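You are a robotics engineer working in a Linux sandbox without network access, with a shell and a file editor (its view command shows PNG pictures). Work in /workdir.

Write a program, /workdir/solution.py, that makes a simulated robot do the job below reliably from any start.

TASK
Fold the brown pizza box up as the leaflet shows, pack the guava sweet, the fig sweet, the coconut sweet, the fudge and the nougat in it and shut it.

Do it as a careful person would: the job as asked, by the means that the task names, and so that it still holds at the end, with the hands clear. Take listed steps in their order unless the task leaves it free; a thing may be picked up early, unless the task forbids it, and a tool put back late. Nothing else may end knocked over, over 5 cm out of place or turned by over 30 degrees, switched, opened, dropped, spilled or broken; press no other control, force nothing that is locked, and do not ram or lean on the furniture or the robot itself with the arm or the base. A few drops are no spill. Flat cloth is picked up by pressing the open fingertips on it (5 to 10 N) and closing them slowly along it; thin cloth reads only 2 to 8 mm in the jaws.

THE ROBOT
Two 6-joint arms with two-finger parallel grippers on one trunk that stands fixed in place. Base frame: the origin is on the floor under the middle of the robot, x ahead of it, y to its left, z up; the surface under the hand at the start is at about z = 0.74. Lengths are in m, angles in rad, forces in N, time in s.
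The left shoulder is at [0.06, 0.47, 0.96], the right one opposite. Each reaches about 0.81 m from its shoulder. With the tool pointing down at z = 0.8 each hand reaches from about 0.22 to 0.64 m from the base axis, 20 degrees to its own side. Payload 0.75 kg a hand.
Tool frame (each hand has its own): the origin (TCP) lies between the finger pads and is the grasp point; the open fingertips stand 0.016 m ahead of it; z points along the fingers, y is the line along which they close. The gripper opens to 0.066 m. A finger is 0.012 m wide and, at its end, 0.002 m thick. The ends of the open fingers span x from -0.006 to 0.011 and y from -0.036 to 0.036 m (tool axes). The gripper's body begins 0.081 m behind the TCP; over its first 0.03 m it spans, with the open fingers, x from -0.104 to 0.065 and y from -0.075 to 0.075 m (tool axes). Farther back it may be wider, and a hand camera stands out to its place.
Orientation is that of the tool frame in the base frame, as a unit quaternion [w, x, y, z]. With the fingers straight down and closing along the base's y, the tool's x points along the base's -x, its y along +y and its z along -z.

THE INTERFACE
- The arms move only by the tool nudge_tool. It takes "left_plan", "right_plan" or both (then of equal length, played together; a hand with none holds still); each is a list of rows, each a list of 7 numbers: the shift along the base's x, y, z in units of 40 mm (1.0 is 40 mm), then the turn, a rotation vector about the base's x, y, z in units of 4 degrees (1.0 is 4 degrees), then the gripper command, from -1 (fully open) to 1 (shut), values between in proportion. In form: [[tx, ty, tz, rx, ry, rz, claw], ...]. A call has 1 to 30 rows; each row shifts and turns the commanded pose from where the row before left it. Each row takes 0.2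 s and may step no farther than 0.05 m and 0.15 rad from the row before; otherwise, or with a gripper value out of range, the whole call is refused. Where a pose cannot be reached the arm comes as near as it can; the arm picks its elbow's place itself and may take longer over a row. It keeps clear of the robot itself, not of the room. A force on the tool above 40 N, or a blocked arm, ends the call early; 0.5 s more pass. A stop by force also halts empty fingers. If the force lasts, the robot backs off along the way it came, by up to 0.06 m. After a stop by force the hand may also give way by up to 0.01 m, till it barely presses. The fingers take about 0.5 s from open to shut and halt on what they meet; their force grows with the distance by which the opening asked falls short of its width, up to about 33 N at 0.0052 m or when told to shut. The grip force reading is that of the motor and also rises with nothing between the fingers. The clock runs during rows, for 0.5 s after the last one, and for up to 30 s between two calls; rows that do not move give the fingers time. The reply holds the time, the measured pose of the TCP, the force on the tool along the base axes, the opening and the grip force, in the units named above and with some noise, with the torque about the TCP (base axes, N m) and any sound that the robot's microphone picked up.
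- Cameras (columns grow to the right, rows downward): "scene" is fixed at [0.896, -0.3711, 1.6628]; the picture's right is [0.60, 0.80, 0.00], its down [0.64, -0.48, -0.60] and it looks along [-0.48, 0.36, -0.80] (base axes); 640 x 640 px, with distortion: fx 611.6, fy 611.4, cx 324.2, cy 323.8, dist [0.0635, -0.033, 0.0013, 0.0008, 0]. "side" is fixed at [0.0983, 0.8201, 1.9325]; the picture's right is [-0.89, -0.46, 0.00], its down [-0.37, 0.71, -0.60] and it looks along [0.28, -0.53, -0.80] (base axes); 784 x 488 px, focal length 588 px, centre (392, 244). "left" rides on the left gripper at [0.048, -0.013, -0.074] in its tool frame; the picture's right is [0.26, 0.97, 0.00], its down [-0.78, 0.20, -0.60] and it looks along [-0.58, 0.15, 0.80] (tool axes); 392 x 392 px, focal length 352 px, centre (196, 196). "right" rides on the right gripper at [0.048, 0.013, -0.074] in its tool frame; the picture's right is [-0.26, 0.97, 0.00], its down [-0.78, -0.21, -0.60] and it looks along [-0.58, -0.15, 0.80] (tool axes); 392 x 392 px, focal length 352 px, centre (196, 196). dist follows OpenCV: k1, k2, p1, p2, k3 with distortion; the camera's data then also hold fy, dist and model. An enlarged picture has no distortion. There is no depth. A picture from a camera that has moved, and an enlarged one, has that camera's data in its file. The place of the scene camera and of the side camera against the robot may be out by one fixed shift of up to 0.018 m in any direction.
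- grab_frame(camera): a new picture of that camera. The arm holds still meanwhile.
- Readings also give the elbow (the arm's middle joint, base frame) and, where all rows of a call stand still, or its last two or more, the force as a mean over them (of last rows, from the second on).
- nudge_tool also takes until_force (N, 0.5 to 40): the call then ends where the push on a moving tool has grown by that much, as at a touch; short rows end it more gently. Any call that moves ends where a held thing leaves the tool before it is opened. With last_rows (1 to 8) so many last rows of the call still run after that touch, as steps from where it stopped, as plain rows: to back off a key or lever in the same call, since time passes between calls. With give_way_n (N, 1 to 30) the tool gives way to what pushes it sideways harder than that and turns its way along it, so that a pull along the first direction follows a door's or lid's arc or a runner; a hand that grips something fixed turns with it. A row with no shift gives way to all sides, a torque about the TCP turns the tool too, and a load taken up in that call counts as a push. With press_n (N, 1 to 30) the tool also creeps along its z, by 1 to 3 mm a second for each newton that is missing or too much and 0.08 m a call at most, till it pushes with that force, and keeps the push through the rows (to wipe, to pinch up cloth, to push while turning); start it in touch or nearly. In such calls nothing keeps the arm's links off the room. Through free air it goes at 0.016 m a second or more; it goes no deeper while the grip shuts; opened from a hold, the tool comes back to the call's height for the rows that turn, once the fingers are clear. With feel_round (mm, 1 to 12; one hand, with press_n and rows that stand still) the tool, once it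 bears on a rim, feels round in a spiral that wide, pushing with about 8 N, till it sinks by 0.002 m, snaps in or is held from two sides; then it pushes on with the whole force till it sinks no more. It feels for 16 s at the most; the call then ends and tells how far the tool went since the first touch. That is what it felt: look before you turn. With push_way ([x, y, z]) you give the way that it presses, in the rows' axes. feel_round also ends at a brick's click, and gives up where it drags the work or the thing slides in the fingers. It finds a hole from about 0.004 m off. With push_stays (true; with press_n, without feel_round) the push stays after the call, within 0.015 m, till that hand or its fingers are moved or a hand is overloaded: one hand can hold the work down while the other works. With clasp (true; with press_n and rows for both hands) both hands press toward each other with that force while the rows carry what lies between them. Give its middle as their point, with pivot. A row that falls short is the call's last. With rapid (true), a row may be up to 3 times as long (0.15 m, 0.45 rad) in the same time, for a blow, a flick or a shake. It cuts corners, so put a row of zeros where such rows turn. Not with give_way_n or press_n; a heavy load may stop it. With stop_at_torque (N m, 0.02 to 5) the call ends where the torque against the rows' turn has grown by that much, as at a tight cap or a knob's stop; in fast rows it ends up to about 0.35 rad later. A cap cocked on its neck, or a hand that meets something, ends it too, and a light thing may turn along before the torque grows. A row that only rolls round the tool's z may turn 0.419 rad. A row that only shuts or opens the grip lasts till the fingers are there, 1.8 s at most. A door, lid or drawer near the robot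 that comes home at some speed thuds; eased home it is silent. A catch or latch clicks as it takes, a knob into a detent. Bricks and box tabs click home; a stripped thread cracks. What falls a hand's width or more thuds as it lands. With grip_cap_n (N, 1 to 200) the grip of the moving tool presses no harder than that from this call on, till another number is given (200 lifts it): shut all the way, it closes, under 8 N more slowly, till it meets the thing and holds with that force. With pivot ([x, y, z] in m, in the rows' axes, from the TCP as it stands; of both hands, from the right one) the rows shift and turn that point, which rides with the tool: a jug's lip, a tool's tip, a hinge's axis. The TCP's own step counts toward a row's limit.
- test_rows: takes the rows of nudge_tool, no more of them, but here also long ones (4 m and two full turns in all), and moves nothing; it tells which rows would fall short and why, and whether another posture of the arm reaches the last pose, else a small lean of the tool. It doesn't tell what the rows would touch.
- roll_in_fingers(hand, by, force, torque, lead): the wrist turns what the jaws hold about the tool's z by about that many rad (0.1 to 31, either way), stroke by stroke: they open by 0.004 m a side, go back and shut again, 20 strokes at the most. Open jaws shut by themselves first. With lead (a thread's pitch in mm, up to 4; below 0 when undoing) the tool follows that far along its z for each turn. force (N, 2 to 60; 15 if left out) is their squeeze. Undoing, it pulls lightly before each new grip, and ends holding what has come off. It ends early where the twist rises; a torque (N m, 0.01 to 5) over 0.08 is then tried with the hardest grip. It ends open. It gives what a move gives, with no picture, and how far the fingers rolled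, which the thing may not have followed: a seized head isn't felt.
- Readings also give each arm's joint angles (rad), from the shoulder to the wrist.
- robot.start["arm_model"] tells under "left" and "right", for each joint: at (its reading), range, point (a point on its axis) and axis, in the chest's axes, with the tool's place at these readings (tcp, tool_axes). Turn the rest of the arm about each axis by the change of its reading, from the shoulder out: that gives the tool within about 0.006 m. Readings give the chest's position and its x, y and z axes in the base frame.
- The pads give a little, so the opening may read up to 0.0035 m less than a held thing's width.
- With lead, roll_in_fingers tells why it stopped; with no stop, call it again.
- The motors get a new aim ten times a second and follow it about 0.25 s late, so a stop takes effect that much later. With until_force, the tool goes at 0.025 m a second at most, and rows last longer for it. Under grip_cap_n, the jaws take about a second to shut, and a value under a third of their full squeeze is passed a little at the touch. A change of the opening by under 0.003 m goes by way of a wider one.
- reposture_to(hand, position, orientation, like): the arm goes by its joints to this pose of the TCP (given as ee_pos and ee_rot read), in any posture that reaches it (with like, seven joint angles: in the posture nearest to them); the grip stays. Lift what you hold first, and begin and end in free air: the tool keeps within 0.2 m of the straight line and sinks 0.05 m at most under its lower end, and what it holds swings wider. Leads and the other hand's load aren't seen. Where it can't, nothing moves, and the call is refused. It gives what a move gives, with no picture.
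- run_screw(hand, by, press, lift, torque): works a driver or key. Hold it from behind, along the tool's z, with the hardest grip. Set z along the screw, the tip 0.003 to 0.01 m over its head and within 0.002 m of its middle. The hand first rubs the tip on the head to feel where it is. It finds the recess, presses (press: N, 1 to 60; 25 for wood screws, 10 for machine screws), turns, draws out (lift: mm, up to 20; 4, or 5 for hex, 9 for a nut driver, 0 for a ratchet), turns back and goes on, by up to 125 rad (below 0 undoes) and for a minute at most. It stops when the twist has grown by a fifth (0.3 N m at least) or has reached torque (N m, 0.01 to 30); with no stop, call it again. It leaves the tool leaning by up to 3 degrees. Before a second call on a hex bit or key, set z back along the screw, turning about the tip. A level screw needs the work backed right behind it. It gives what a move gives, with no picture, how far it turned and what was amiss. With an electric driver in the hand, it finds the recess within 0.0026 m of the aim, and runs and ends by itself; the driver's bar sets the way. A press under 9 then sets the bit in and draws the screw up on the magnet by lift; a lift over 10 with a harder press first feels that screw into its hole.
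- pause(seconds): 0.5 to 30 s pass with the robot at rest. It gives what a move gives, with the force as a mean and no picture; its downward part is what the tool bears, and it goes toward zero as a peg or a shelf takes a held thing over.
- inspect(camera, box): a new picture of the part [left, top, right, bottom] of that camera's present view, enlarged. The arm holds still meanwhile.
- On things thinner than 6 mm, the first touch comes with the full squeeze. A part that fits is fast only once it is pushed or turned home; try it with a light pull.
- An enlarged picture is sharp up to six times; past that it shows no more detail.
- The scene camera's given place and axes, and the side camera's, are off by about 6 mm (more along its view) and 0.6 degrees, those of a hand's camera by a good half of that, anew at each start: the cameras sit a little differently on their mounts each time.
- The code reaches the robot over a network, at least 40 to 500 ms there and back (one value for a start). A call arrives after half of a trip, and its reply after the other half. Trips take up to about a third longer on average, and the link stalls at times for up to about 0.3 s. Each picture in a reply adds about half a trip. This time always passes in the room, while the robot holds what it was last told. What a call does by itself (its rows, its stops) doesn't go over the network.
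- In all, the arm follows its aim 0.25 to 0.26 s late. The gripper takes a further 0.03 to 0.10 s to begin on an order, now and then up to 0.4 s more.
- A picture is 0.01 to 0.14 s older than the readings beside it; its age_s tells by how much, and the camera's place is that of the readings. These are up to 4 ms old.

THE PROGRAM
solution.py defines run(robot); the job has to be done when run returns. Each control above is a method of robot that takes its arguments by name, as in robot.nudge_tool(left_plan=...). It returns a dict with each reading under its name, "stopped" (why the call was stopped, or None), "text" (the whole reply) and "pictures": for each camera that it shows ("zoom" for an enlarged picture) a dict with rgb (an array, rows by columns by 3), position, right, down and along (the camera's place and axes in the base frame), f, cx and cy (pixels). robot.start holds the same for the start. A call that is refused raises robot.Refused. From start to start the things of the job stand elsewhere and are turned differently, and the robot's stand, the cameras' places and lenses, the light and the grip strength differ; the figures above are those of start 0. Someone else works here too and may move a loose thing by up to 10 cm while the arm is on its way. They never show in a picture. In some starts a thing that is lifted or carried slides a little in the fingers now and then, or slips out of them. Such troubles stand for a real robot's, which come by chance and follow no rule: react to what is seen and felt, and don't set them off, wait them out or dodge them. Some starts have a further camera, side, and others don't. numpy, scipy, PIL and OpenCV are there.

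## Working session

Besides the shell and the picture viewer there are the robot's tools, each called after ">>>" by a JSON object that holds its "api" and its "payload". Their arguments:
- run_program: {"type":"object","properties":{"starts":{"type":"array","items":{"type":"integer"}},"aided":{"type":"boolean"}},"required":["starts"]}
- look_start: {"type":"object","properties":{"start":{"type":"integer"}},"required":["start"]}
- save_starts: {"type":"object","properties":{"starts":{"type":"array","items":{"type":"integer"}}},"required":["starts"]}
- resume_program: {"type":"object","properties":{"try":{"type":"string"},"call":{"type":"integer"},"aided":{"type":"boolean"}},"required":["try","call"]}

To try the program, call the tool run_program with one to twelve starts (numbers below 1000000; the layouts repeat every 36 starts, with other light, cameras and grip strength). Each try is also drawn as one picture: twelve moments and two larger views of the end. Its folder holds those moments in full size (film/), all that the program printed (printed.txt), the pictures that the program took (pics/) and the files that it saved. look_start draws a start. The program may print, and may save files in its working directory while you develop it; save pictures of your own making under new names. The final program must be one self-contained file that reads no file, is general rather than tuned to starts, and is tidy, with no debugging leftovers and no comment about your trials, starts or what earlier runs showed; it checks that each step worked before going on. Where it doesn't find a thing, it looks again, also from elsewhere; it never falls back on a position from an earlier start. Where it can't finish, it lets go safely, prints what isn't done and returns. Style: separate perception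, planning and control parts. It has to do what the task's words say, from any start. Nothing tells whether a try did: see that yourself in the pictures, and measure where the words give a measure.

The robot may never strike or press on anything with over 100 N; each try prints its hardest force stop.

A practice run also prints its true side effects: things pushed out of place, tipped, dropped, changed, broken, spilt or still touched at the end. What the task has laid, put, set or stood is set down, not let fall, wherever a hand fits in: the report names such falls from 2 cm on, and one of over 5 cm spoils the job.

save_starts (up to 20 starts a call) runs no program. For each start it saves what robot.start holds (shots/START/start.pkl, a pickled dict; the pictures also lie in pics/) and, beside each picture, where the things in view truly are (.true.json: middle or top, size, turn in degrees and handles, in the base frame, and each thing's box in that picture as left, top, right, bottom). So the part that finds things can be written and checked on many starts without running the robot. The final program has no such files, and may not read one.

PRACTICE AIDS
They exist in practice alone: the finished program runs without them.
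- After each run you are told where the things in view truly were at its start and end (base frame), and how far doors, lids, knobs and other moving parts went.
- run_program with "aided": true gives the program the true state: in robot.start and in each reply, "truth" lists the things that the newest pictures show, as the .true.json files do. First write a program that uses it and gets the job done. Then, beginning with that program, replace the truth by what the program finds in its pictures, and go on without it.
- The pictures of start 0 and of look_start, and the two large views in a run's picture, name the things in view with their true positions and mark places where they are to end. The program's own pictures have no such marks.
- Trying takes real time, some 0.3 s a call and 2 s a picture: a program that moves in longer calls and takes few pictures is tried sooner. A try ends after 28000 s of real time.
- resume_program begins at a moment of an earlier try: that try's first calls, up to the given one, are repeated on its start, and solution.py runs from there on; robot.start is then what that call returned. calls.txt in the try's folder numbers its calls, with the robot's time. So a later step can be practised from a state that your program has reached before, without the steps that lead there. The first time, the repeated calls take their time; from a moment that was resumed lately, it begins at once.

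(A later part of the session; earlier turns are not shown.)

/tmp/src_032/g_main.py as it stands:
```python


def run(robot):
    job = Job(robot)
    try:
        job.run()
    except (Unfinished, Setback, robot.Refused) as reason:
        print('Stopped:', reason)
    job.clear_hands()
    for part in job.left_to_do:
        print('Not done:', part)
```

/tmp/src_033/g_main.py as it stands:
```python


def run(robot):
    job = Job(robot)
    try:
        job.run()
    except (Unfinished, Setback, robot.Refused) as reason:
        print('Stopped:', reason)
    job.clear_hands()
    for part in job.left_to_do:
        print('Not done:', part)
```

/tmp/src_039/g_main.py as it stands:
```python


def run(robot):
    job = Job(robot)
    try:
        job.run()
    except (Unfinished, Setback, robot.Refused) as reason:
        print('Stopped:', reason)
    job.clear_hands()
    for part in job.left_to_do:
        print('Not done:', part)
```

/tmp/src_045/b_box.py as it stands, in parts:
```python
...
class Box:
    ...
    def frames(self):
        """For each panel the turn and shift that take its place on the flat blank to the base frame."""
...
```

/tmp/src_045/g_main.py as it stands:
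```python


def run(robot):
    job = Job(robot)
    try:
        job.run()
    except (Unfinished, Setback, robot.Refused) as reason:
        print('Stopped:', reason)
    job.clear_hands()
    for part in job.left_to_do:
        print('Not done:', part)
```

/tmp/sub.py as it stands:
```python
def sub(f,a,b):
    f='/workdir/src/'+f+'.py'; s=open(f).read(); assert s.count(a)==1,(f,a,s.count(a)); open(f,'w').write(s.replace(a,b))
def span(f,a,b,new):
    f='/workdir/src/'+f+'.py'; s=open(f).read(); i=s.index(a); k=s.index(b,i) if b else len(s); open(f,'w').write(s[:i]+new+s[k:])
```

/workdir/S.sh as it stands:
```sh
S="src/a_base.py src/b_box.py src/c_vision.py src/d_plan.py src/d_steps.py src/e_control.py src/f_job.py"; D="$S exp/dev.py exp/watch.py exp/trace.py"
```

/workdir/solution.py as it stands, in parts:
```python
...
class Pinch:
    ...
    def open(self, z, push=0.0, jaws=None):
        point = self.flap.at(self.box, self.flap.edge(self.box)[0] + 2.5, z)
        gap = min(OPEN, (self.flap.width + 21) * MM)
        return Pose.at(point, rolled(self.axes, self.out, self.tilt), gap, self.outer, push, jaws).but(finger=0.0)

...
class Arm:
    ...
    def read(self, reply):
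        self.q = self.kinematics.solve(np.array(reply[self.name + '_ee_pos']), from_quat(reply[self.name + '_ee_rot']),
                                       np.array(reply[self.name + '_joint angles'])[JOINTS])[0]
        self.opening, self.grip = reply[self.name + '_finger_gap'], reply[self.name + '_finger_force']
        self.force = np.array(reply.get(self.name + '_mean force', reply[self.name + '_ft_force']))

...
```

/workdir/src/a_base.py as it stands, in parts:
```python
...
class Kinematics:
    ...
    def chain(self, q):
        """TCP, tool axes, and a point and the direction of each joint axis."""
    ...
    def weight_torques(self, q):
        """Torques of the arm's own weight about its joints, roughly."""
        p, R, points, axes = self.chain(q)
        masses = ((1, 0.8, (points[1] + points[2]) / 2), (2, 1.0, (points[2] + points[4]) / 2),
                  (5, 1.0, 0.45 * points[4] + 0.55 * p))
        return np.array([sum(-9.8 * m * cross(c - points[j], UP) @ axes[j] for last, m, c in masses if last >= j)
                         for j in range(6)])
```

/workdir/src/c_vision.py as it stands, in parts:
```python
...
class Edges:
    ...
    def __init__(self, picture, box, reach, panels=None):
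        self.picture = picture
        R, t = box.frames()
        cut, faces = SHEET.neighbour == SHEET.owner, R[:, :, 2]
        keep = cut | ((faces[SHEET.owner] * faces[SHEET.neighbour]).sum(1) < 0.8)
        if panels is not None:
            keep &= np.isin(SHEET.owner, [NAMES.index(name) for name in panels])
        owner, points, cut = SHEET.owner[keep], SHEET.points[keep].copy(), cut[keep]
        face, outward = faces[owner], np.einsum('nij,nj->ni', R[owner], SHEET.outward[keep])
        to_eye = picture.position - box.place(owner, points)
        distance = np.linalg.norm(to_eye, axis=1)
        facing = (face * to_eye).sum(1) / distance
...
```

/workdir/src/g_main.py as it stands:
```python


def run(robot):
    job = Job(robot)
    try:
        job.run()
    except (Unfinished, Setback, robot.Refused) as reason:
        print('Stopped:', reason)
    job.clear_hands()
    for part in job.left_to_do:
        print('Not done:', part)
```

```bash
cd /workdir; sed -n 1,270p src/f_job.py
```

```text
FULL_GRIP, SOFT_GRIP = 200, 5


class Job:
    """Folds the box, packs it and shuts it, and looks after each step whether it has worked."""

    def __init__(self, robot):
        self.robot, self.hands = robot, Hands(robot)
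        self.arms, self.box, self.room, self.sweets, self.packed = self.hands.arms, None, None, {}, {}
        self.failed = {name: [] for name in SWEETS}
        self.left_to_do = ['fold the box'] + ['pack the ' + name for name in SWEETS] + ['shut the box']

    def run(self):
        self.survey()
        steps = leaflet(self.box) + [Pack(), ShutLid(self.box)]
        for index in range(len(steps) - 2):
            self.perform(steps[index:])
        self.left_to_do.remove('fold the box')
        self.pack(steps[-2:])
        if 'click' not in self.hands.heard:
            self.left_to_do.append('click the tabs of the front wall home')
        self.perform(steps[-1:])
        self.left_to_do.remove('shut the box')

    def perform(self, steps):
        """Repeats the first of these steps until the pictures show it done."""
        step = steps[0]
        work = {FoldFlap: self.fold_flap, TuckEar: self.tuck_ear, TrueWall: self.true_wall, RollFront: self.fold_front,
                ShutLid: self.shut_lid}[type(step)]
        margin = 0.0
        for _ in range(7):
            if step.done(self.box):
                return
            for earlier in step.to_check_again(self.box):
                self.overview(earlier, earlier.choices())
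                self.perform([earlier] + steps)
            if not self.attempt(lambda: (self.make_ready(steps, margin), work(step))):
                margin += 0.004
            self.overview(step, step.choices())
        if not step.done(self.box):
            raise Unfinished(f'the {step.name} did not stay in place')

    def attempt(self, work):
        """Does some work; after a setback, frees the hands and tells so."""
        try:
            work()
            return True
        except Setback:
            self.hands.regain(0.04)
            return False

    # looking

    def views_from(self, poses, height):
        """A picture of each of these hands from its pose."""
        for _ in range(3):
            goals = {self.arms[hand]: self.arms[hand].nearest(pose) for hand, pose in poses.items()}
            if self.attempt(lambda: self.hands.go(goals, height, grip_cap_n=FULL_GRIP)):
                break
        return [self.hands.view(self.arms[hand]) for hand in poses]

    def scan(self):
        poses = zip(*(scan_poses(hand) for hand in self.arms))
        return [view for pair in poses for view in self.views_from(dict(zip(self.arms, pair)), 0.2)]

    def survey(self):
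        """Finds the blank, calibrates the arms on it, and then finds the sweets and the free table."""
        fixed = [Picture(data) for name, data in self.robot.start['pictures'].items() if name not in self.arms]
        for target, heading in (((0.38, 0), 90), ((0.44, 0), 60), ((0.33, 0), 75)):
            views = self.views_from({hand: looking_at(hand, np.r_[target, TABLE], 0.24, heading) for hand in self.arms}, 0.2)
            box = calibrate(views, find_box(views + fixed, Box(0.4, 0, TABLE, 0), np.arange(0, 360, 4) * DEG), (50, 35, 24))
            for pair in zip(*(survey_poses(box, hand) for hand in self.arms)):
                views += self.views_from(dict(zip(self.arms, pair)), 0)
            self.box = calibrate(views, box, (60, 45, 30, 20, 13, 8, 5, 3, 3))
            for arm in self.arms.values():
                arm.goal = arm.pose()
            if share(views, self.box) > 0.6:
                break
            fixed = [Picture(self.robot.grab_frame(camera='scene')['pictures']['scene'])]
        else:
            raise Unfinished('the flat box was not found')
        scanned = self.scan()
        for name in SWEETS:
            sweet = find_sweet(scanned + views[:2], name, self.box) or find_sweet(views + fixed, name, self.box)
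            self.sweets.update({name: sweet} if sweet else {})
        self.room = Room(Ground(scanned + views + fixed, self.box, self.sweets.values()),
                         {hand: arm.kinematics for hand, arm in self.arms.items()})

    def overview(self, step, choices=()):
        """Both hands look at the box from above its ends, and from higher up if it is not where it should be."""
        views = []
        for higher, lean in ((0, 5), (60, 0), (30, -8)):
            poses = {hand: watching(self.box, hand, 0, y, step.height + higher, lean)
                     for hand, y in zip(hands_for(self.box), (-60, step.watch))}
            views += self.views_from(poses, 0.8 * step.height * MM)
            box = measure(views, self.box, choices)
            if share(views, box) < 0.55:
                box = max(box, measure(views, self.box, choices, wide=True), key=lambda each: support(views, each))
            if share(views, box) > 0.42:
                break
        self.box = box

    def look(self, arm, choices=(), higher=0.0):
        """A hand looks at the part of the box that it is about to touch or has just touched, and perhaps again from higher up."""
        views = [self.hands.view(arm)]
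        if higher:
            views += self.views_from({arm.name: arm.goal.raised(higher)}, 0)
        for wide in (False, True)[:len(views)]:
            box = measure(views, self.box, choices, wide)
            found, expected = agreement(views, box)
            if found > (0.5 if wide else 0.3) * expected - 5:
                self.box = box
                return
        raise Setback('the box is not where it was')

    def approach(self, arm, pose, height=0.07):
        self.hands.go({arm: pose}, height, grip_cap_n=FULL_GRIP)
        self.hands.settle(arm)
        self.look(arm)

    def expect(self, degrees):
        self.box = self.box.changed({name: angle * DEG for name, angle in degrees.items()})

    # placing the box

    def make_ready(self, steps, margin):
        """Drags the box to where the hands can do the next step, with the sweets out of its way."""
        for _ in range(6 if lid_angle(self.box) < 10 else 0):
            goal = self.room.place_for(steps, self.box, margin)
            blocking = [name for name, sweet in self.sweets.items()
                        if in_the_way(sweet, self.box, goal or self.box) and len(self.failed[name]) < 4]
            if blocking and not self.packed:
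                for name in blocking:
                    self.park(name)
                self.overview(steps[0])
            if goal is None:
                return
            self.drag(goal)
            self.overview(steps[0])

    def drag(self, goal, push=7):
        """Both hands press on the card and slide it over the table."""
        spots = {self.arms[hand]: spot for hand, spot in self.room.drag_spots(self.box, goal).items()}
        way = goal.point(0, 0, 0) - self.box.point(0, 0, 0)
        count = 2 + int(np.linalg.norm(way) / 0.01 + abs(goal['yaw'] - self.box['yaw']) / 0.05)
        x, y, _ = goal.point(0, 0, 0) + way * min(0.2, 0.007 / (np.linalg.norm(way) + 1e-6))
        paths = {arm: [holding(each, arm.name, *spot, 0.05, push) for each in on_the_way(self.box, goal.changed(dict(x=x, y=y)), count)]
                 for arm, spot in spots.items()}
        self.hands.go({arm: path[0].raised(0.007) for arm, path in paths.items()}, wait=0)
        self.hands.play({arm: through(arm.goal, [path[0].raised(0.003), path[0]], 0.02) for arm, path in paths.items()})
        self.hands.play({arm: [pose.but(push=pose.push + unit(pose.tip - before.tip + 1e-9) * 0.6 * push)
                               for before, pose in zip(path, path[1:])] for arm, path in paths.items()}, wait=0)
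        self.box = goal
        for _ in range(2):
            lags = {arm: (path[-1].tip - arm.pose().tip) * [1, 1, 0] for arm, path in paths.items()}
            if max(np.linalg.norm(lag) for lag in lags.values()) > 0.003:
                self.hands.play({arm: through(arm.goal, [arm.goal.but(tip=arm.goal.tip + lag)], 0.005)
                                 for arm, lag in lags.items()}, wait=0)

    def hold(self, step):
        """The other hand presses the card on the table."""
        arm, pose = self.arms[step.holder], holding(self.box, step.holder, *step.hold)
        self.hands.play({arm: arm.way_to(pose.raised(0.007), 0.085) + through(pose.raised(0.007), [pose.raised(0.002), pose])})

    # folding

    def pinch(self, arm, flap, tilt, roll, ease):
        """Pinches a flap's edge up; gives the change of tilt that the jaws' reading calls for."""
        self.approach(arm, Pinch(self.box, flap, arm.name, tilt).open(7))
        pinch = Pinch(self.box, flap, arm.name, tilt)
        self.hands.move(arm, pinch.open(3), pinch.open(-0.5, 14), wait=0)
        self.hands.play({arm: [pinch.open(-0.5, 14, 0)]}, grip_cap_n=10, wait=0)
        least = max(arm.opening - 0.005, (flap.width + 1) * MM)
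        if arm.opening > least:
            self.hands.play({arm: pinch.levelling(arm.opening)}, wait=0)
        edge_missed, tip_slid = arm.opening < (flap.width - 12) * MM, arm.opening <= least
        if not tip_slid:
            push = np.clip(720 / np.linalg.norm(arm.force), 18, 27) - ease
            self.hands.play({arm: pinch.rolling(arm.opening, roll, push)}, wait=0, grip_cap_n=16)
        last, gap = arm.goal, min(OPEN, arm.opening + 0.005)
        self.hands.play({arm: [last.but(push=last.push / 2), last.raised(0.003).but(gap=gap), last.raised(0.02).but(gap=gap)]}, wait=0)
        self.hands.move(arm, pinch.open(45), grip_cap_n=FULL_GRIP)
        return -0.5 if edge_missed else 0.35 if tip_slid else 0.0

    def lift_edge(self, arm, flap, roll, height):
        """Pinches a flap until its edge stays high enough above the table for a finger to get at it."""
        tilt, ease = -2.9 if flap.width > 50 else -3.3, 0
        for tries in range(7):
            if flap.edge(self.box)[1] > (height if tries < 3 else min(height, 7)):
                return
            if tries == 6:
                raise Setback('the edge stays down')
            try:
                tilt = np.clip(tilt + self.pinch(arm, flap, tilt, roll, ease), -4.3, -2.2)
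            except Slip:
                tilt -= 0.2
                self.hands.regain(0.04)
            except Overload:
                ease = min(ease + 3, 6)
                self.hands.regain(0.04)
            self.look(arm, [angles_of(flap.last, -2, 22)], 0.07)

    def fold_flap(self, step):
        arm = self.arms[step.hand]
        self.lift_edge(arm, step.lift, 27, 9)
        now = min(self.box[step.name] / DEG, 88)

        def start():
            pose = step.path(self.box, [now], now)[0]
            return pose.raised(0.001).but(tip=pose.tip + self.box.way(*step.flap.out, 0) * 0.006 + UP * 0.001)

        self.hands.go({arm: start().raised(0.05)}, 0.07, wait=0)
        self.hold(step)
        self.hands.move(arm, start())
        self.hands.settle(arm)
        self.look(arm)
        path, rest = step.path(self.box, between(now, step.goal, 7), now), set_after(step.goal)
        path.append(path[-1].but(push=path[-1].push + unit(path[-1].push) * step.extra))
        self.hands.play({arm: [start(), path[0]] + path}, wait=step.dwell)
        back = step.path(self.box, between(step.goal, max(now, rest - 10), 20), rest)
        self.expect({step.name: rest + 5})
        step.least -= 1
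        self.hands.play({arm: back + through(back[-1], [back[-1].raised(0.04)])}, wait=0)

    def tuck_ear(self, step):
        arm, now = self.arms[step.hand], self.box[step.name] / DEG
        angles = between(min(now - 18, 60), step.goal, 10)
        self.hold(step)
        self.approach(arm, ear_path(self.box, step.name, arm.name, angles[:1], now)[0])
        self.hands.play({arm: ear_path(self.box, step.name, arm.name, angles, now)}, wait=5)
        back = ear_path(self.box, step.name, arm.name, between(step.goal, 68, 20), set_after(step.goal))
        self.expect({step.name: 88})
        self.hands.play({arm: back + through(back[-1], [back[-1].raised(0.05)])}, wait=0)

    def true_wall(self, step):
        arm, aim = self.arms[step.hand], step.next_aim(self.box)
        self.hold(step)
        self.approach(arm, wall_pose(self.box, step.name, arm.name, aim, 48).raised(0.02))
        wide = wall_pose(self.box, step.name, arm.name, aim, 48)
        self.hands.move(arm, wide, step=0.01)
        self.hands.settle(arm)
        self.expect({step.name: step.BEST})
        self.hands.persist(arm, [wide.but(gap=gap * MM) for gap in (36, 24, 16, 10, 4, 4, 4, 4, 14, 30, 30)])
        self.hands.move(arm, arm.goal.raised(0.04), wait=0)

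    def fold_front(self, step):
        if not step.rolled_in(self.box):
            self.roll_front(step)
        if step.rolled_in(self.box):
            self.press_front_down(step)

    def roll_front(self, step):
        arm, hands = self.arms[step.hand], self.hands
        if self.box['front wall'] < 8 * DEG:
            self.lift_edge(arm, step.lift, 31, 6)
        hands.go({arm: watching(self.box, arm.name, 0, -160, 90, 22)}, 0.11, wait=0)
        self.hold(step)
        self.look(arm, [angles_of('inner wall', 4, 22)] if self.box['front wall'] < 8 * DEG else ())
        if self.box['front wall'] < 38 * DEG:
            self.raise_front(arm)
        else:
            start = (gather_path(self.box, arm.name) if step.top_folded else wipe_path(self.box, arm.name, CREASING))[0]
            self.approach(arm, start.but(tip=start.tip + self.box.way(0, -0.03, 0.012)), 0.11)
        if step.top_folded:
            path = gather_path(self.box, arm.name)
            hands.persist(arm, through(arm.goal, path[:1], 0.008) + path[1:])
        if step.top_folded or self.catch_ears(arm):
            self.fold_in(arm)
```

```bash
cd /workdir; sed -n 271,540p src/f_job.py; nproc; python3 -m pyflakes --version
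```

```text
            step.top_folded = 0.006 < arm.opening < 0.016
            if step.top_folded:
                self.seat_tabs(arm)
        if 'click' in hands.heard:
            self.expect(dict.fromkeys(FRONT + ('left side', 'right side', 'left front ear', 'right front ear'), 90))
        else:
            self.leave_front(arm)

    def raise_front(self, arm):
        self.approach(arm, raise_front_path(self.box, arm.name)[0].raised(0.012), 0.11)
        path = raise_front_path(self.box, arm.name)
        self.hands.move(arm, path[0], step=0.008)
        self.hands.settle(arm)
        self.hands.play({arm: path[1:]}, wait=0)
        self.expect({'front wall': 46})
        start = wipe_path(self.box, arm.name, CREASING)[0]
        self.hands.move(arm, start.but(tip=start.tip + self.box.way(0, -0.012, 0.012)), step=0.012)

    def catch_ears(self, arm):
        """Creases the wall's top and presses the strip down, easing off whenever it lands on the ears; tells whether it got past them."""
        path = wipe_path(self.box, arm.name, CREASING)
        way_in = through(arm.goal, path[:1], 0.008) + path[1:]
        for inwards in (0, -3, -6, 3):
            path = catch_path(self.box, arm.name, inwards)
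            way_in = way_in or [pose.but(push=pose.push / 2) for pose in path[-2::-2]] + [path[0].raised(0.002)] * 3
            self.hands.persist(arm, way_in + path + path[-1:])
            if arm.pose().tip[2] < path[-1].tip[2] + 0.005:
                return True
            way_in = []
        return False

    def fold_in(self, arm):
        """Wipes the inner wall down and shuts the jaws on the two walls."""
        path = wipe_path(self.box, arm.name, FOLDING)
        self.hands.persist(arm, through(arm.goal, path[:1], 0.004) + path[1:]
                           + through(path[-1], [astride(self.box, arm.name, -99, 7, ASTRIDE, 0, 5)], 0.004))
        self.hands.persist(arm, [astride(self.box, arm.name, -98.5, 6, gap, 0, 3) for gap in (27, 20, 13)]
                           + [pinching_front(self.box, arm.name, 6, 2)] * 2)

    def seat_tabs(self, arm):
        """The shut jaws stroke the two walls down until the tabs click into their slots."""
        hands, stroke = self.hands, partial(pinching_front, self.box, arm.name)
        for squeeze in (9, 12, 14, 14):
            if 'click' in hands.heard:
                break
            hands.persist(arm, through(arm.goal, [stroke(18, -8)], 0.004), grip_cap_n=4)
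            down = [stroke(18, 0), stroke(16, 2 * squeeze), stroke(8, 2 * squeeze)]
            hands.persist(arm, down[:1] * 2 + through(down[0], down[1:], 0.003), grip_cap_n=squeeze)
        letting_go = through(arm.goal, [stroke(10, 0)], 0.004) + [astride(self.box, arm.name, -108, 10, 30, 0)] * 4
        self.attempt(lambda: hands.persist(arm, letting_go))

    def leave_front(self, arm):
        """The open hand leaves a strip that is not fast by the way that it springs back."""
        low = self.box.local(arm.goal.tip)[2] < 20
        places = ((-108, 10, 30, 0), (-122, 14, 66, 12), (-145, 26, 66, 32)) if low else ((-160, 40, 32, 32),)
        self.hands.move(arm, *(astride(self.box, arm.name, *place) for place in places + ((-160, 80, 66, 32),)), step=0.01, wait=0)

    def press_front_down(self, step):
        arm, holder = self.arms[step.hand], self.arms[step.holder]
        on_top = Pose.at(self.box.point(0, -91.5, 52), leaning(self.box, arm.name, (0, 0), (1, 0)), 0.06, push=16)
        step.presses_left -= 1
        self.hands.go({holder: watching(self.box, holder.name, 0, step.watch)}, wait=0)
        self.approach(arm, on_top.raised(0.012), 0.075)
        on_top = on_top.but(tip=self.box.point(0, -91.5, 52))
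        self.hands.move(arm, on_top.raised(0.003), on_top, step=0.006)
        if 'click' in self.hands.heard:
            step.presses_left = 0

    def lift_lid(self, step):
        """Raises the lid by its flap, so that its end stays high enough for the fingers to get behind it."""
        arm, now = self.arms[step.hand], lid_angle(self.box)
        self.approach(arm, lid_lift_path(self.box, arm.name, [now])[0].but(gap=0.03).backed(0.035), 0.1)
        up, down = (lid_lift_path(self.box, arm.name, angles) for angles in (between(now, 70, 4), between(70, 26, 8)))
        self.hands.move(arm, up[0].but(gap=0.03), step=0.012)
        self.hands.play({arm: up[:1]}, grip_cap_n=10)
        self.hands.persist(arm, up + up[-1:] * 12 + down)
        free = arm.goal.but(gap=0.04)
        self.hands.play({arm: [free] * 3 + through(free, [free.backed(0.04)], 0.015)}, grip_cap_n=FULL_GRIP, wait=0)
        self.box = lid_at(self.box, 18)

    def back_front(self, step):
        arm, stop = self.arms[step.holder], backing(self.box, step.holder)
        self.hands.go({arm: stop.backed(0.02)}, 0.1)
        self.hands.settle(arm)
        self.hands.move(arm, stop, step=0.01)

    def swing_lid(self, step):
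        """One hand pushes the lid nearly shut and lets it spring back, so that it stays about upright."""
        arm, now = self.arms[step.hand], lid_angle(self.box)
        path = lid_swing_path(self.box, arm.name, np.r_[between(now - 4, step.AJAR, 5), [step.AJAR] * 4, between(step.AJAR, 75, 12)])
        first, last = (pose.but(tip=pose.tip + self.box.way(0, 0.03, 0), push=NO_PUSH) for pose in (path[0], path[-1]))
        self.back_front(step)
        self.hands.go({arm: first}, first.tip[2] - TABLE + 0.08)
        self.hands.settle(arm)
        self.box = self.box.changed(lid_state(50, 28))
        self.hands.play({arm: through(first, path[:1], 0.01) + path + through(path[-1], [last, last.raised(0.03)])}, wait=0)

    def hold_ajar(self, step):
        """The open rear hand brings the lid down until it is ajar; gives the way by which that hand came."""
        arm, first = self.arms[step.hand], min(lid_angle(self.box), 100) - 5
        path = [fork_pose(self.box, arm.name, degrees) for degrees in between(first, step.AJAR, 4)]
        outside = path[0].but(tip=path[0].tip + self.box.way(0, 0.045 + 0.11 * np.cos(first * DEG), 0), push=NO_PUSH)
        self.back_front(step)
        self.hands.go({arm: outside}, 0.26)
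        self.hands.settle(arm)
        self.hands.play({arm: through(outside, path[:1], 0.015) + path})
        self.box = lid_at(self.box, step.AJAR)
        return [outside] + path

    def tuck_flap(self, step):
        """The rear hand holds the lid ajar and backs the box, while the front hand pushes the flap in."""
        rear, front, hands = self.arms[step.hand], self.arms[step.holder], self.hands
        way_in = self.hold_ajar(step)
        hands.move(front, front.goal.backed(0.06), flap_lookout(self.box, front.name))
        self.box = measure([hands.view(front)], self.box, step.ajar_choices())
        tuck = tuck_path(self.box, front.name)
        hands.move(front, tuck[0].backed(0.015))
        hands.settle(front)
        tuck, forwards = through(front.goal, tuck[:1], 0.006) + tuck, self.box.way(0, -1, 0)
        backs = [rear.goal.but(push=rear.goal.push + forwards * max(-pose.push @ forwards, 0)) for pose in tuck]
        self.box = lid_at(self.box, 180)
        hands.play({front: tuck, rear: backs}, wait=8)
        hands.move(front, tuck[-1].raised(0.002), tuck[-1].backed(0.13), step=0.02, wait=0)
        hands.play({rear: [pose.but(push=NO_PUSH) for pose in way_in[:0:-2]] + through(way_in[1], way_in[:1])}, wait=0)

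    def press_lid(self, step):
        front, rear = self.arms[step.holder], self.arms[step.hand]
        pose = lid_press_pose(self.box, front.name)
        self.hands.go({front: pose.raised(0.04), rear: watching(self.box, rear.name, 0, step.watch, step.height)}, 0.12)
        self.hands.move(front, pose.raised(0.002), pose, step=0.006, wait=10)
        self.box = lid_at(self.box, 180)
        self.hands.move(front, pose.raised(0.002), pose.raised(0.04), step=0.01, wait=0)

    def shut_lid(self, step):
        stage = np.searchsorted([11, 58, 165], lid_angle(self.box))
        (self.lift_lid, self.swing_lid, self.tuck_flap, self.press_lid)[stage](step)

    # the sweets

    def others(self, name):
        return [sweet for sweet in self.sweets.values() if sweet.name != name]

    def search(self, name):
        """Looks for a sweet all over the table and in the box."""
        views = self.scan()
        for _ in range(2):
            sweet = find_sweet(views, name, self.box)
            if sweet:
                self.sweets[name] = sweet
                return
            views += self.views_from({hand: watching(self.box, hand, 0, y, 200, 0) for hand, y in zip(hands_for(self.box), (-40, 80))}, 0.2)
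        sweet = find_sweet([Picture(self.robot.grab_frame(camera='scene')['pictures']['scene'])], name, self.box)
        if not sweet:
            raise Setback(f'the {name} is not in sight')
        self.sweets[name] = sweet

    def sight(self, name):
        """Brings a hand over a sweet and finds it exactly; gives the grip for it."""
        for _ in range(5):
            if name not in self.sweets:
                self.search(name)
            known = self.sweets[name]
            grip = self.room.grip_for(known, self.box, self.others(name), self.failed[name])
            arm = self.arms[grip.hand]
            goals = {other: standby(other.name) for other in self.arms.values() if other is not arm}
            self.hands.go({**goals, arm: arm.nearest(grip.lookout(known), REACH)}, 0.1, grip_cap_n=FULL_GRIP)
            self.hands.settle(arm)
            views = [self.hands.view(arm)]
            sweet = find_sweet(views, name, self.box, known.foot)
            if not sweet:
                views += self.views_from({arm.name: arm.goal.raised(0.13)}, 0)
                sweet = find_sweet(views, name, self.box, known.foot)
            if not sweet:
                del self.sweets[name]
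                continue
            self.sweets[name] = sweet
            if len(views) == 1 and np.linalg.norm(sweet.foot - known.foot) < 0.02 and abs(np.sin(sweet.yaw - known.yaw)) < 0.3:
                return grip
        raise Setback(f'the {name} was not found')

    def take(self, name, grip):
        arm, sweet = self.arms[grip.hand], self.sweets[name]
        pose = grip.pose(sweet)
        over = pose.backed(0.02).raised(0.012)
        self.hands.play({arm: arm.travel(arm.goal, over, 0.025)})
        self.hands.settle(arm)
        self.hands.move(arm, pose, step=0.01)
        if arm.pose().tip[2] - pose.tip[2] > 0.009:
            raise Setback('a finger stands on the sweet')
        self.hands.play({arm: [pose.but(gap=0.0)]}, grip_cap_n=SOFT_GRIP, wait=0)
        if abs(arm.opening - sweet.size[grip.across]) > 0.006:
            self.hands.play({arm: [pose] * 2}, wait=0)
            raise Setback('the jaws have missed the sweet')

    def put(self, grip, placed):
        """Carries the held sweet to a place and sets it down there."""
        arm, width = self.arms[grip.hand], placed.size[grip.across]
        pose = grip.pose(placed).but(gap=0.0)
        for _ in range(3):
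            try:
                self.hands.go({arm: pose.raised(0.035)}, 0.075)
                self.hands.settle(arm)
                self.hands.move(arm, pose, step=0.008)
                break
            except Slip:
                raise
            except Setback:
                self.hands.regain(0.02, keep=arm)
        if arm.opening < width - 0.012:
            raise Slip('the sweet is gone')
        free = arm.goal.but(gap=min(arm.opening + 0.008, OPEN))
        self.hands.play({arm: [free] * 3 + through(free, [free.raised(0.015), free.raised(0.06)], 0.015)}, wait=0)
        self.sweets[placed.name] = placed

    def carry(self, name, grip, placed):
        """Takes a sweet to a place, and notes where it is then seen to lie if that is elsewhere."""
        try:
            self.take(name, grip)
        except Short:
            self.failed[name].append(grip)
            raise
        self.failed[name], grip = [], grip._replace(flip=False)
        try:
            self.put(grip, placed)
        except Slip:
            self.sweets[name] = placed.moved([*self.arms[grip.hand].pose().tip[:2], TABLE], placed.yaw)
            raise
        sweet = find_sweet(self.views_from({grip.hand: grip.lookout(placed).raised(0.02)}, 0), name, self.box, placed.foot)
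        if sweet and np.linalg.norm(sweet.foot - placed.foot) > 0.012:
            self.sweets[name] = sweet

    def park(self, name):
        def work():
            grip = self.sight(name)
            self.carry(name, grip, self.room.parking(self.sweets[name], grip, self.box, self.others(name)))

        for _ in range(4):
            if self.attempt(work):
                return

    def pack_one(self, name, step):
        """Packs a sweet, or first sets it down near its hand if it cannot be taken straight from above."""
        grip, others = self.sight(name), self.others(name)
        sweet = self.sweets[name]
        if grip.tilt or grip.across == 0:
            return self.carry(name, grip, self.room.parking(sweet, grip, self.box, others))
        place = next(each for each in step.places(self.box, grip.hand) if each not in self.packed.values())
        self.carry(name, grip, sweet.moved(self.box.point(*place, 3), self.box['yaw']))
        if Pack.holds(self.box, self.sweets[name]):
            self.packed[name] = place
            self.left_to_do.remove('pack the ' + name)

    def pack(self, steps):
        self.attempt(lambda: self.make_ready(steps, 0.0))
        for name in SWEETS:
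            for _ in range(7):
                if name not in self.packed:
                    self.attempt(lambda: self.pack_one(name, steps[0]))
        self.box = self.box.changed({'lid flap': FLAP_REST * DEG})
        self.overview(steps[0])

    def clear_hands(self):
        self.attempt(lambda: self.hands.go({arm: standby(hand) for hand, arm in self.arms.items()}, 0.15, grip_cap_n=FULL_GRIP))
2
python3.13: No module named pyflakes
```

```bash
cd /workdir; . ./S.sh; ./mk.sh $S src/g_main.py; cat > /tmp/unused.py <<'EOF'
import ast,re,collections
src=open('/workdir/solution.py').read()
tree=ast.parse(src)
names=collections.Counter()
for n in ast.walk(tree):
    if isinstance(n,ast.Name) and isinstance(n.ctx,ast.Load): names[n.id]+=1
    if isinstance(n,ast.Attribute) and isinstance(n.ctx,ast.Load): names[n.attr]+=1
for n in ast.walk(tree):
    if isinstance(n,(ast.FunctionDef,ast.ClassDef)) and not names[n.name] and not n.name.startswith('__'): print('unused def',n.name,n.lineno)
    if isinstance(n,ast.Name) and isinstance(n.ctx,ast.Store) and not names[n.id] and n.id!='_': print('unused name',n.id,n.lineno)
    if isinstance(n,ast.Attribute) and isinstance(n.ctx,ast.Store) and not names[n.attr]: print('unused attr',n.attr,n.lineno)
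    if isinstance(n,(ast.Import,ast.ImportFrom)):
        for a in n.names:
            if not names[a.asname or a.name]: print('unused import',a.name)
    if isinstance(n,ast.FunctionDef):
        used={m.id for m in ast.walk(n) if isinstance(m,ast.Name) and isinstance(m.ctx,ast.Load)}
        for a in n.args.args:
            if a.arg not in used and a.arg!='self': print('unused arg',n.name,a.arg,n.lineno)
        for m in ast.walk(n):
            if isinstance(m,ast.Name) and isinstance(m.ctx,ast.Store) and m.id not in used and m.id!='_': print('unused local',n.name,m.id,m.lineno)
print(max(len(l) for l in src.split('\n')), len(src.split('\n')))
EOF
python3 /tmp/unused.py; ls runs | tail -5; python3 -c "
used=[36,39,43,45,48,49,50,52,53,57,58,62,65,66,81,84,94,101]
print([(u,u%36) for u in used])"
```

```text
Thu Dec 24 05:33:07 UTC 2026
unused local weight_torques R 106
unused local __init__ t 345
unused arg to_check_again box 1124
152 2192
047_start50
048_start50
049_start50
050_start50
051_start50
[(36, 0), (39, 3), (43, 7), (45, 9), (48, 12), (49, 13), (50, 14), (52, 16), (53, 17), (57, 21), (58, 22), (62, 26), (65, 29), (66, 30), (81, 9), (84, 12), (94, 22), (101, 29)]
```

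```bash
cd /workdir; exec 2>&1; python3 - <<'EOF'
exec(open('/tmp/sub.py').read())
sub('a_base',"        p, R, points, axes = self.chain(q)\n        masses","        p, _, points, axes = self.chain(q)\n        masses")
sub('c_vision',"        R, t = box.frames()\n        cut, faces","        R = box.frames()[0]\n        cut, faces")
EOF
. ./S.sh; ./mk.sh $S src/g_main.py; python3 /tmp/unused.py; rm -rf /tmp/src_052; cp -r src /tmp/src_052
```

```text
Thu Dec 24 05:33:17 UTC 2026
unused arg to_check_again box 1124
152 2192
```

>>> {"api": "run_program", "payload": {"starts": [133,140,135,109]}}

```text
start 133: the program ran to its end; ended at 1183 s after 532 calls; force stops 0; side effects: none; picture: runs/052_start133/film.png
truly, at the start (base frame, m): brown pizza box middle [0.332, 0.155, 0.741], turned 168.0 degrees; guava sweet middle [0.275, 0.562, 0.753], turned -124.0 degrees; brown pizza box inside top [0.332, 0.153, 0.743], turned 168.0 degrees; fig sweet middle [0.47, 0.469, 0.754], turned -19.0 degrees; coconut sweet middle [0.233, 0.456, 0.751], turned 10.0 degrees; fudge middle [0.448, -0.259, 0.752], turned -111.0 degrees; nougat middle [0.289, -0.288, 0.752], turned 95.0 degrees; brown pizza box back wall middle [0.308, 0.036, 0.741], turned to -0.0 degrees (shut 90.0, open 0.0); brown pizza box right back ear middle [0.195, 0.061, 0.741], turned to 0.0 degrees (shut 90.0, open 0.0); brown pizza box lid middle [0.284, -0.077, 0.741], turned to 0.0 degrees (shut 90.0, open 0.0); brown pizza box left back ear middle [0.421, 0.013, 0.741], turned to 0.0 degrees (shut 90.0, open 0.0); brown pizza box right side middle [0.219, 0.178, 0.741], turned to 0.0 degrees (shut 90.0, open 0.0); brown pizza box right lid wing middle [0.18, -0.058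, 0.741], turned to 0.0 degrees (shut 90.0, open 0.0); brown pizza box left side middle [0.446, 0.131, 0.741], turned to 0.0 degrees (shut 90.0, open 0.0); brown pizza box left lid wing middle [0.387, -0.102, 0.741], turned to 0.0 degrees (shut 90.0, open 0.0); brown pizza box inner wall middle [0.368, 0.326, 0.741], turned to 0.0 degrees (shut 90.0, open 0.0)
truly, at the end (base frame, m): brown pizza box middle [0.353, 0.043, 0.741], turned -178.0 degrees; guava sweet middle [0.312, 0.11, 0.756], turned -178.0 degrees; brown pizza box inside top [0.353, 0.042, 0.743], turned -178.0 degrees; fig sweet middle [0.395, 0.112, 0.757], turned 2.0 degrees; coconut sweet middle [0.352, 0.072, 0.754], turned -1.0 degrees; fudge middle [0.407, 0.058, 0.755], turned -128.0 degrees; nougat middle [0.314, -0.048, 0.756], turned 20.0 degrees; brown pizza box lid flap middle [0.357, -0.102, 0.942], turned to 64.9 degrees (shut 90.0, open 0.0); brown pizza box wall top middle [0.35, 0.137, 0.79], turned to 87.1 degrees (shut 90.0, open 0.0); brown pizza box lid middle [0.357, -0.11, 0.841], turned to 74.7 degrees (shut 90.0, open 0.0); brown pizza box front wall middle [0.35, 0.14, 0.766], turned to 89.4 degrees (shut 90.0, open 0.0); brown pizza box right front ear middle [0.288, 0.135, 0.766], turned to 89.6 degrees (shut 90.0, open 0.0); brown pizza box inner wall middle [0.35, 0.133, 0.766], turned to 92.0 degrees (shut 90.0, open 0.0); brown pizza box right lid wing middle [0.273, -0.094, 0.846], turned to 100.0 degrees (shut 90.0, open 0.0); brown pizza box left front ear middle [0.413, 0.138, 0.766], turned to 89.6 degrees (shut 90.0, open 0.0); brown pizza box left lid wing middle [0.44, -0.09, 0.846], turned to 101.0 degrees (shut 90.0, open 0.0)
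truly, parts that move: brown pizza box back wall turns from 90 (shut) to 0 (open) degrees: -0 at the start, -0.4 to 30.3 on the way, 9.5 at the end; brown pizza box right back ear turns from 90 (shut) to 0 (open) degrees: 0 at the start, -44.1 to 170.6 on the way, 169.6 at the end; brown pizza box lid turns from 90 (shut) to 0 (open) degrees: 0 at the start, -0.1 to 126.8 on the way, 74.7 at the end; brown pizza box left back ear turns from 90 (shut) to 0 (open) degrees: 0 at the start, -37.8 to 170 on the way, 169.3 at the end; brown pizza box right side turns from 90 (shut) to 0 (open) degrees: 0 at the start, 0 to 150.7 on the way, 89 at the end; brown pizza box right lid wing turns from 90 (shut) to 0 (open) degrees: 0 at the start, 0 to 171.5 on the way, 100 at the end; brown pizza box left side turns from 90 (shut) to 0 (open) degrees: 0 at the start, 0 to 148.9 on the way, 90 at the end; brown pizza box left lid wing turns from 90 (shut) to 0 (open) degrees: 0 at the start, 0 to 172 on the way, 101 at the end
Stopped: the lid did not stay in place
Not done: shut the box

start 140: the program ran to its end; ended at 1336 s after 576 calls; force stops 3, the hardest at 42 N; side effects: none; picture: runs/052_start140/film.png
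truly, at the start (base frame, m): brown pizza box middle [0.324, 0.102, 0.741], turned -163.0 degrees; guava sweet middle [0.428, 0.35, 0.753], turned -46.0 degrees; brown pizza box inside top [0.325, 0.1, 0.743], turned -163.0 degrees; fig sweet middle [0.517, 0.458, 0.754], turned -46.0 degrees; coconut sweet middle [0.369, 0.446, 0.751], turned 165.0 degrees; fudge middle [0.334, -0.447, 0.752], turned 103.0 degrees; nougat middle [0.505, -0.395, 0.752], turned -156.0 degrees; brown pizza box left front ear middle [0.399, 0.253, 0.741], turned to -0.0 degrees (shut 90.0, open 0.0); brown pizza box right back ear middle [0.248, -0.047, 0.741], turned to 0.0 degrees (shut 90.0, open 0.0); brown pizza box back wall middle [0.359, -0.014, 0.741], turned to -0.0 degrees (shut 90.0, open 0.0); brown pizza box inner wall middle [0.273, 0.27, 0.741], turned to 0.0 degrees (shut 90.0, open 0.0); brown pizza box wall top middle [0.281, 0.244, 0.741], turned to -0.0 degrees (shut 90.0, open 0.0); brown pizza box right lid wing middle [0.292, -0.158, 0.741], turned to 0.0 degrees (shut 90.0, open 0.0); brown pizza box front wall middle [0.289, 0.218, 0.741], turned to -0.0 degrees (shut 90.0, open 0.0); brown pizza box lid middle [0.393, -0.124, 0.741], turned to 0.0 degrees (shut 90.0, open 0.0); brown pizza box left side middle [0.435, 0.136, 0.741], turned to 0.0 degrees (shut 90.0, open 0.0)
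truly, at the end (base frame, m): brown pizza box middle [0.358, 0.034, 0.741], turned -178.0 degrees; guava sweet middle [0.318, 0.077, 0.756], turned 2.0 degrees; brown pizza box inside top [0.358, 0.032, 0.743], turned -178.0 degrees; fig sweet middle [0.4, 0.082, 0.757], turned 2.0 degrees; coconut sweet middle [0.362, 0.03, 0.754], turned -179.0 degrees; fudge middle [0.402, -0.019, 0.755], turned -178.0 degrees; nougat middle [0.318, -0.021, 0.755], turned -178.0 degrees; brown pizza box wall top middle [0.354, 0.128, 0.79], turned to 87.6 degrees (shut 90.0, open 0.0); brown pizza box front wall middle [0.354, 0.131, 0.766], turned to 89.4 degrees (shut 90.0, open 0.0); brown pizza box right front ear middle [0.292, 0.125, 0.766], turned to 89.6 degrees (shut 90.0, open 0.0); brown pizza box inner wall middle [0.354, 0.124, 0.766], turned to 91.6 degrees (shut 90.0, open 0.0); brown pizza box lid flap middle [0.355, 0.119, 0.763], turned to 85.2 degrees (shut 90.0, open 0.0); brown pizza box left front ear middle [0.416, 0.13, 0.766], turned to 89.6 degrees (shut 90.0, open 0.0); brown pizza box back wall middle [0.362, -0.063, 0.766], turned to 87.5 degrees (shut 90.0, open 0.0); brown pizza box right back ear middle [0.297, -0.062, 0.766], turned to 89.4 degrees (shut 90.0, open 0.0); brown pizza box left back ear middle [0.426, -0.057, 0.766], turned to 89.4 degrees (shut 90.0, open 0.0)
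truly, parts that move: brown pizza box left front ear turns from 90 (shut) to 0 (open) degrees: -0 at the start, -70.4 to 162 on the way, 89.6 at the end; brown pizza box right back ear turns from 90 (shut) to 0 (open) degrees: 0 at the start, -68.5 to 157.3 on the way, 89.4 at the end; brown pizza box back wall turns from 90 (shut) to 0 (open) degrees: -0 at the start, -0.5 to 90.5 on the way, 87.5 at the end; brown pizza box inner wall turns from 90 (shut) to 0 (open) degrees: 0 at the start, 0 to 109.1 on the way, 91.6 at the end; brown pizza box wall top turns from 90 (shut) to 0 (open) degrees: -0 at the start, -0.1 to 97.9 on the way, 87.6 at the end; brown pizza box right lid wing turns from 90 (shut) to 0 (open) degrees: 0 at the start, 0 to 167.7 on the way, 97.4 at the end; brown pizza box front wall turns from 90 (shut) to 0 (open) degrees: -0 at the start, -0.2 to 90.7 on the way, 89.4 at the end; brown pizza box lid turns from 90 (shut) to 0 (open) degrees: 0 at the start, -1.3 to 94.5 on the way, 94.5 at the end

start 135: the program ran to its end; ended at 1112 s after 522 calls; force stops 2, the hardest at 41 N; side effects: none; picture: runs/052_start135/film.png
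truly, at the start (base frame, m): brown pizza box middle [0.424, 0.071, 0.741], turned -168.0 degrees; guava sweet middle [0.403, 0.412, 0.753], turned -15.0 degrees; brown pizza box inside top [0.424, 0.069, 0.743], turned -168.0 degrees; fig sweet middle [0.555, 0.354, 0.754], turned -85.0 degrees; coconut sweet middle [0.682, 0.355, 0.751], turned -150.0 degrees; fudge middle [0.47, -0.37, 0.752], turned -141.0 degrees; nougat middle [0.661, -0.326, 0.752], turned -27.0 degrees; brown pizza box right back ear middle [0.336, -0.071, 0.741], turned to 0.0 degrees (shut 90.0, open 0.0); brown pizza box inner wall middle [0.388, 0.242, 0.741], turned to 0.0 degrees (shut 90.0, open 0.0); brown pizza box back wall middle [0.449, -0.047, 0.741], turned to -0.0 degrees (shut 90.0, open 0.0); brown pizza box wall top middle [0.394, 0.216, 0.741], turned to -0.0 degrees (shut 90.0, open 0.0); brown pizza box right side middle [0.311, 0.047, 0.741], turned to 0.0 degrees (shut 90.0, open 0.0); brown pizza box front wall middle [0.399, 0.189, 0.741], turned to -0.0 degrees (shut 90.0, open 0.0); brown pizza box right lid wing middle [0.37, -0.185, 0.741], turned to 0.0 degrees (shut 90.0, open 0.0); brown pizza box left front ear middle [0.512, 0.214, 0.741], turned to -0.0 degrees (shut 90.0, open 0.0); brown pizza box lid middle [0.472, -0.16, 0.741], turned to 0.0 degrees (shut 90.0, open 0.0)
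truly, at the end (base frame, m): brown pizza box middle [0.359, 0.021, 0.741], turned 180.0 degrees; guava sweet middle [0.322, 0.058, 0.756], turned 0.0 degrees; brown pizza box inside top [0.359, 0.019, 0.743], turned 180.0 degrees; fig sweet middle [0.405, 0.06, 0.757], turned 1.0 degrees; fudge middle [0.407, -0.034, 0.755], turned 180.0 degrees; nougat middle [0.321, -0.035, 0.755], turned 0.0 degrees; brown pizza box wall top middle [0.359, 0.115, 0.79], turned to 89.3 degrees (shut 90.0, open 0.0); brown pizza box front wall middle [0.359, 0.118, 0.766], turned to 89.4 degrees (shut 90.0, open 0.0); brown pizza box right front ear middle [0.297, 0.115, 0.766], turned to 89.6 degrees (shut 90.0, open 0.0); brown pizza box inner wall middle [0.359, 0.111, 0.766], turned to 89.9 degrees (shut 90.0, open 0.0); brown pizza box lid flap middle [0.359, 0.106, 0.763], turned to 85.4 degrees (shut 90.0, open 0.0); brown pizza box left front ear middle [0.422, 0.114, 0.766], turned to 89.6 degrees (shut 90.0, open 0.0); brown pizza box back wall middle [0.359, -0.076, 0.766], turned to 87.7 degrees (shut 90.0, open 0.0); brown pizza box right back ear middle [0.294, -0.072, 0.766], turned to 89.4 degrees (shut 90.0, open 0.0); brown pizza box left back ear middle [0.424, -0.072, 0.766], turned to 89.6 degrees (shut 90.0, open 0.0); brown pizza box lid middle [0.359, 0.014, 0.786], turned to 94.4 degrees (shut 90.0, open 0.0)
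truly, parts that move: brown pizza box right back ear turns from 90 (shut) to 0 (open) degrees: 0 at the start, -53.6 to 164.4 on the way, 89.4 at the end; brown pizza box inner wall turns from 90 (shut) to 0 (open) degrees: 0 at the start, 0 to 109.5 on the way, 89.9 at the end; brown pizza box back wall turns from 90 (shut) to 0 (open) degrees: -0 at the start, -0.4 to 90.5 on the way, 87.7 at the end; brown pizza box wall top turns from 90 (shut) to 0 (open) degrees: -0 at the start, -0 to 97.5 on the way, 89.3 at the end; brown pizza box right side turns from 90 (shut) to 0 (open) degrees: 0 at the start, 0 to 153.3 on the way, 89.7 at the end; brown pizza box front wall turns from 90 (shut) to 0 (open) degrees: -0 at the start, -0.2 to 90.7 on the way, 89.4 at the end; brown pizza box right lid wing turns from 90 (shut) to 0 (open) degrees: 0 at the start, 0 to 172 on the way, 101.4 at the end; brown pizza box left front ear turns from 90 (shut) to 0 (open) degrees: -0 at the start, -71.2 to 163.3 on the way, 89.6 at the end

start 109: the program ran to its end; ended at 974 s after 462 calls; force stops 0; side effects: none; picture: runs/052_start109/film.png
truly, at the start (base frame, m): brown pizza box middle [0.373, 0.025, 0.741], turned -171.0 degrees; guava sweet middle [0.454, 0.318, 0.753], turned -29.0 degrees; brown pizza box inside top [0.374, 0.023, 0.743], turned -171.0 degrees; fig sweet middle [0.414, 0.462, 0.754], turned 178.0 degrees; coconut sweet middle [0.588, 0.178, 0.751], turned -85.0 degrees; fudge middle [0.462, -0.494, 0.752], turned -161.0 degrees; nougat middle [0.31, -0.38, 0.752], turned -91.0 degrees; brown pizza box lid middle [0.411, -0.208, 0.741], turned to 0.0 degrees (shut 90.0, open 0.0); brown pizza box back wall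 middle [0.392, -0.094, 0.741], turned to -0.0 degrees (shut 90.0, open 0.0); brown pizza box right lid wing middle [0.307, -0.228, 0.741], turned to 0.0 degrees (shut 90.0, open 0.0); brown pizza box right back ear middle [0.278, -0.112, 0.741], turned to 0.0 degrees (shut 90.0, open 0.0); brown pizza box wall top middle [0.35, 0.171, 0.741], turned to -0.0 degrees (shut 90.0, open 0.0); brown pizza box inner wall middle [0.346, 0.198, 0.741], turned to 0.0 degrees (shut 90.0, open 0.0); brown pizza box front wall middle [0.354, 0.144, 0.741], turned to -0.0 degrees (shut 90.0, open 0.0); brown pizza box left lid wing middle [0.516, -0.195, 0.741], turned to 0.0 degrees (shut 90.0, open 0.0); brown pizza box left front ear middle [0.468, 0.164, 0.741], turned to -0.0 degrees (shut 90.0, open 0.0)
truly, at the end (base frame, m): brown pizza box middle [0.358, 0.031, 0.741], turned -179.0 degrees; guava sweet middle [0.32, 0.076, 0.756], turned 0.0 degrees; brown pizza box inside top [0.358, 0.029, 0.743], turned -179.0 degrees; fig sweet middle [0.399, 0.073, 0.757], turned -180.0 degrees; coconut sweet middle [0.364, 0.027, 0.754], turned -1.0 degrees; fudge middle [0.404, -0.022, 0.755], turned -180.0 degrees; nougat middle [0.321, -0.022, 0.755], turned 180.0 degrees; brown pizza box wall top middle [0.357, 0.124, 0.79], turned to 88.8 degrees (shut 90.0, open 0.0); brown pizza box front wall middle [0.357, 0.128, 0.766], turned to 89.4 degrees (shut 90.0, open 0.0); brown pizza box right front ear middle [0.295, 0.124, 0.766], turned to 89.6 degrees (shut 90.0, open 0.0); brown pizza box inner wall middle [0.357, 0.121, 0.766], turned to 90.3 degrees (shut 90.0, open 0.0); brown pizza box lid flap middle [0.357, 0.116, 0.763], turned to 85.2 degrees (shut 90.0, open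 0.0); brown pizza box left front ear middle [0.42, 0.125, 0.766], turned to 89.6 degrees (shut 90.0, open 0.0); brown pizza box back wall middle [0.359, -0.067, 0.766], turned to 87.6 degrees (shut 90.0, open 0.0); brown pizza box right back ear middle [0.294, -0.063, 0.766], turned to 89.4 degrees (shut 90.0, open 0.0); brown pizza box left back ear middle [0.424, -0.062, 0.766], turned to 89.4 degrees (shut 90.0, open 0.0)
truly, parts that move: brown pizza box lid turns from 90 (shut) to 0 (open) degrees: 0 at the start, -1.2 to 94.5 on the way, 94.5 at the end; brown pizza box back wall turns from 90 (shut) to 0 (open) degrees: -0 at the start, -0.4 to 90.5 on the way, 87.6 at the end; brown pizza box right lid wing turns from 90 (shut) to 0 (open) degrees: 0 at the start, 0 to 172 on the way, 100 at the end; brown pizza box right back ear turns from 90 (shut) to 0 (open) degrees: 0 at the start, -50.9 to 162.4 on the way, 89.4 at the end; brown pizza box wall top turns from 90 (shut) to 0 (open) degrees: -0 at the start, -0 to 97.6 on the way, 88.8 at the end; brown pizza box inner wall turns from 90 (shut) to 0 (open) degrees: 0 at the start, 0 to 109.3 on the way, 90.3 at the end; brown pizza box front wall turns from 90 (shut) to 0 (open) degrees: -0 at the start, -0.2 to 90.6 on the way, 89.4 at the end; brown pizza box left lid wing turns from 90 (shut) to 0 (open) degrees: 0 at the start, 0 to 172 on the way, 100.5 at the end
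```

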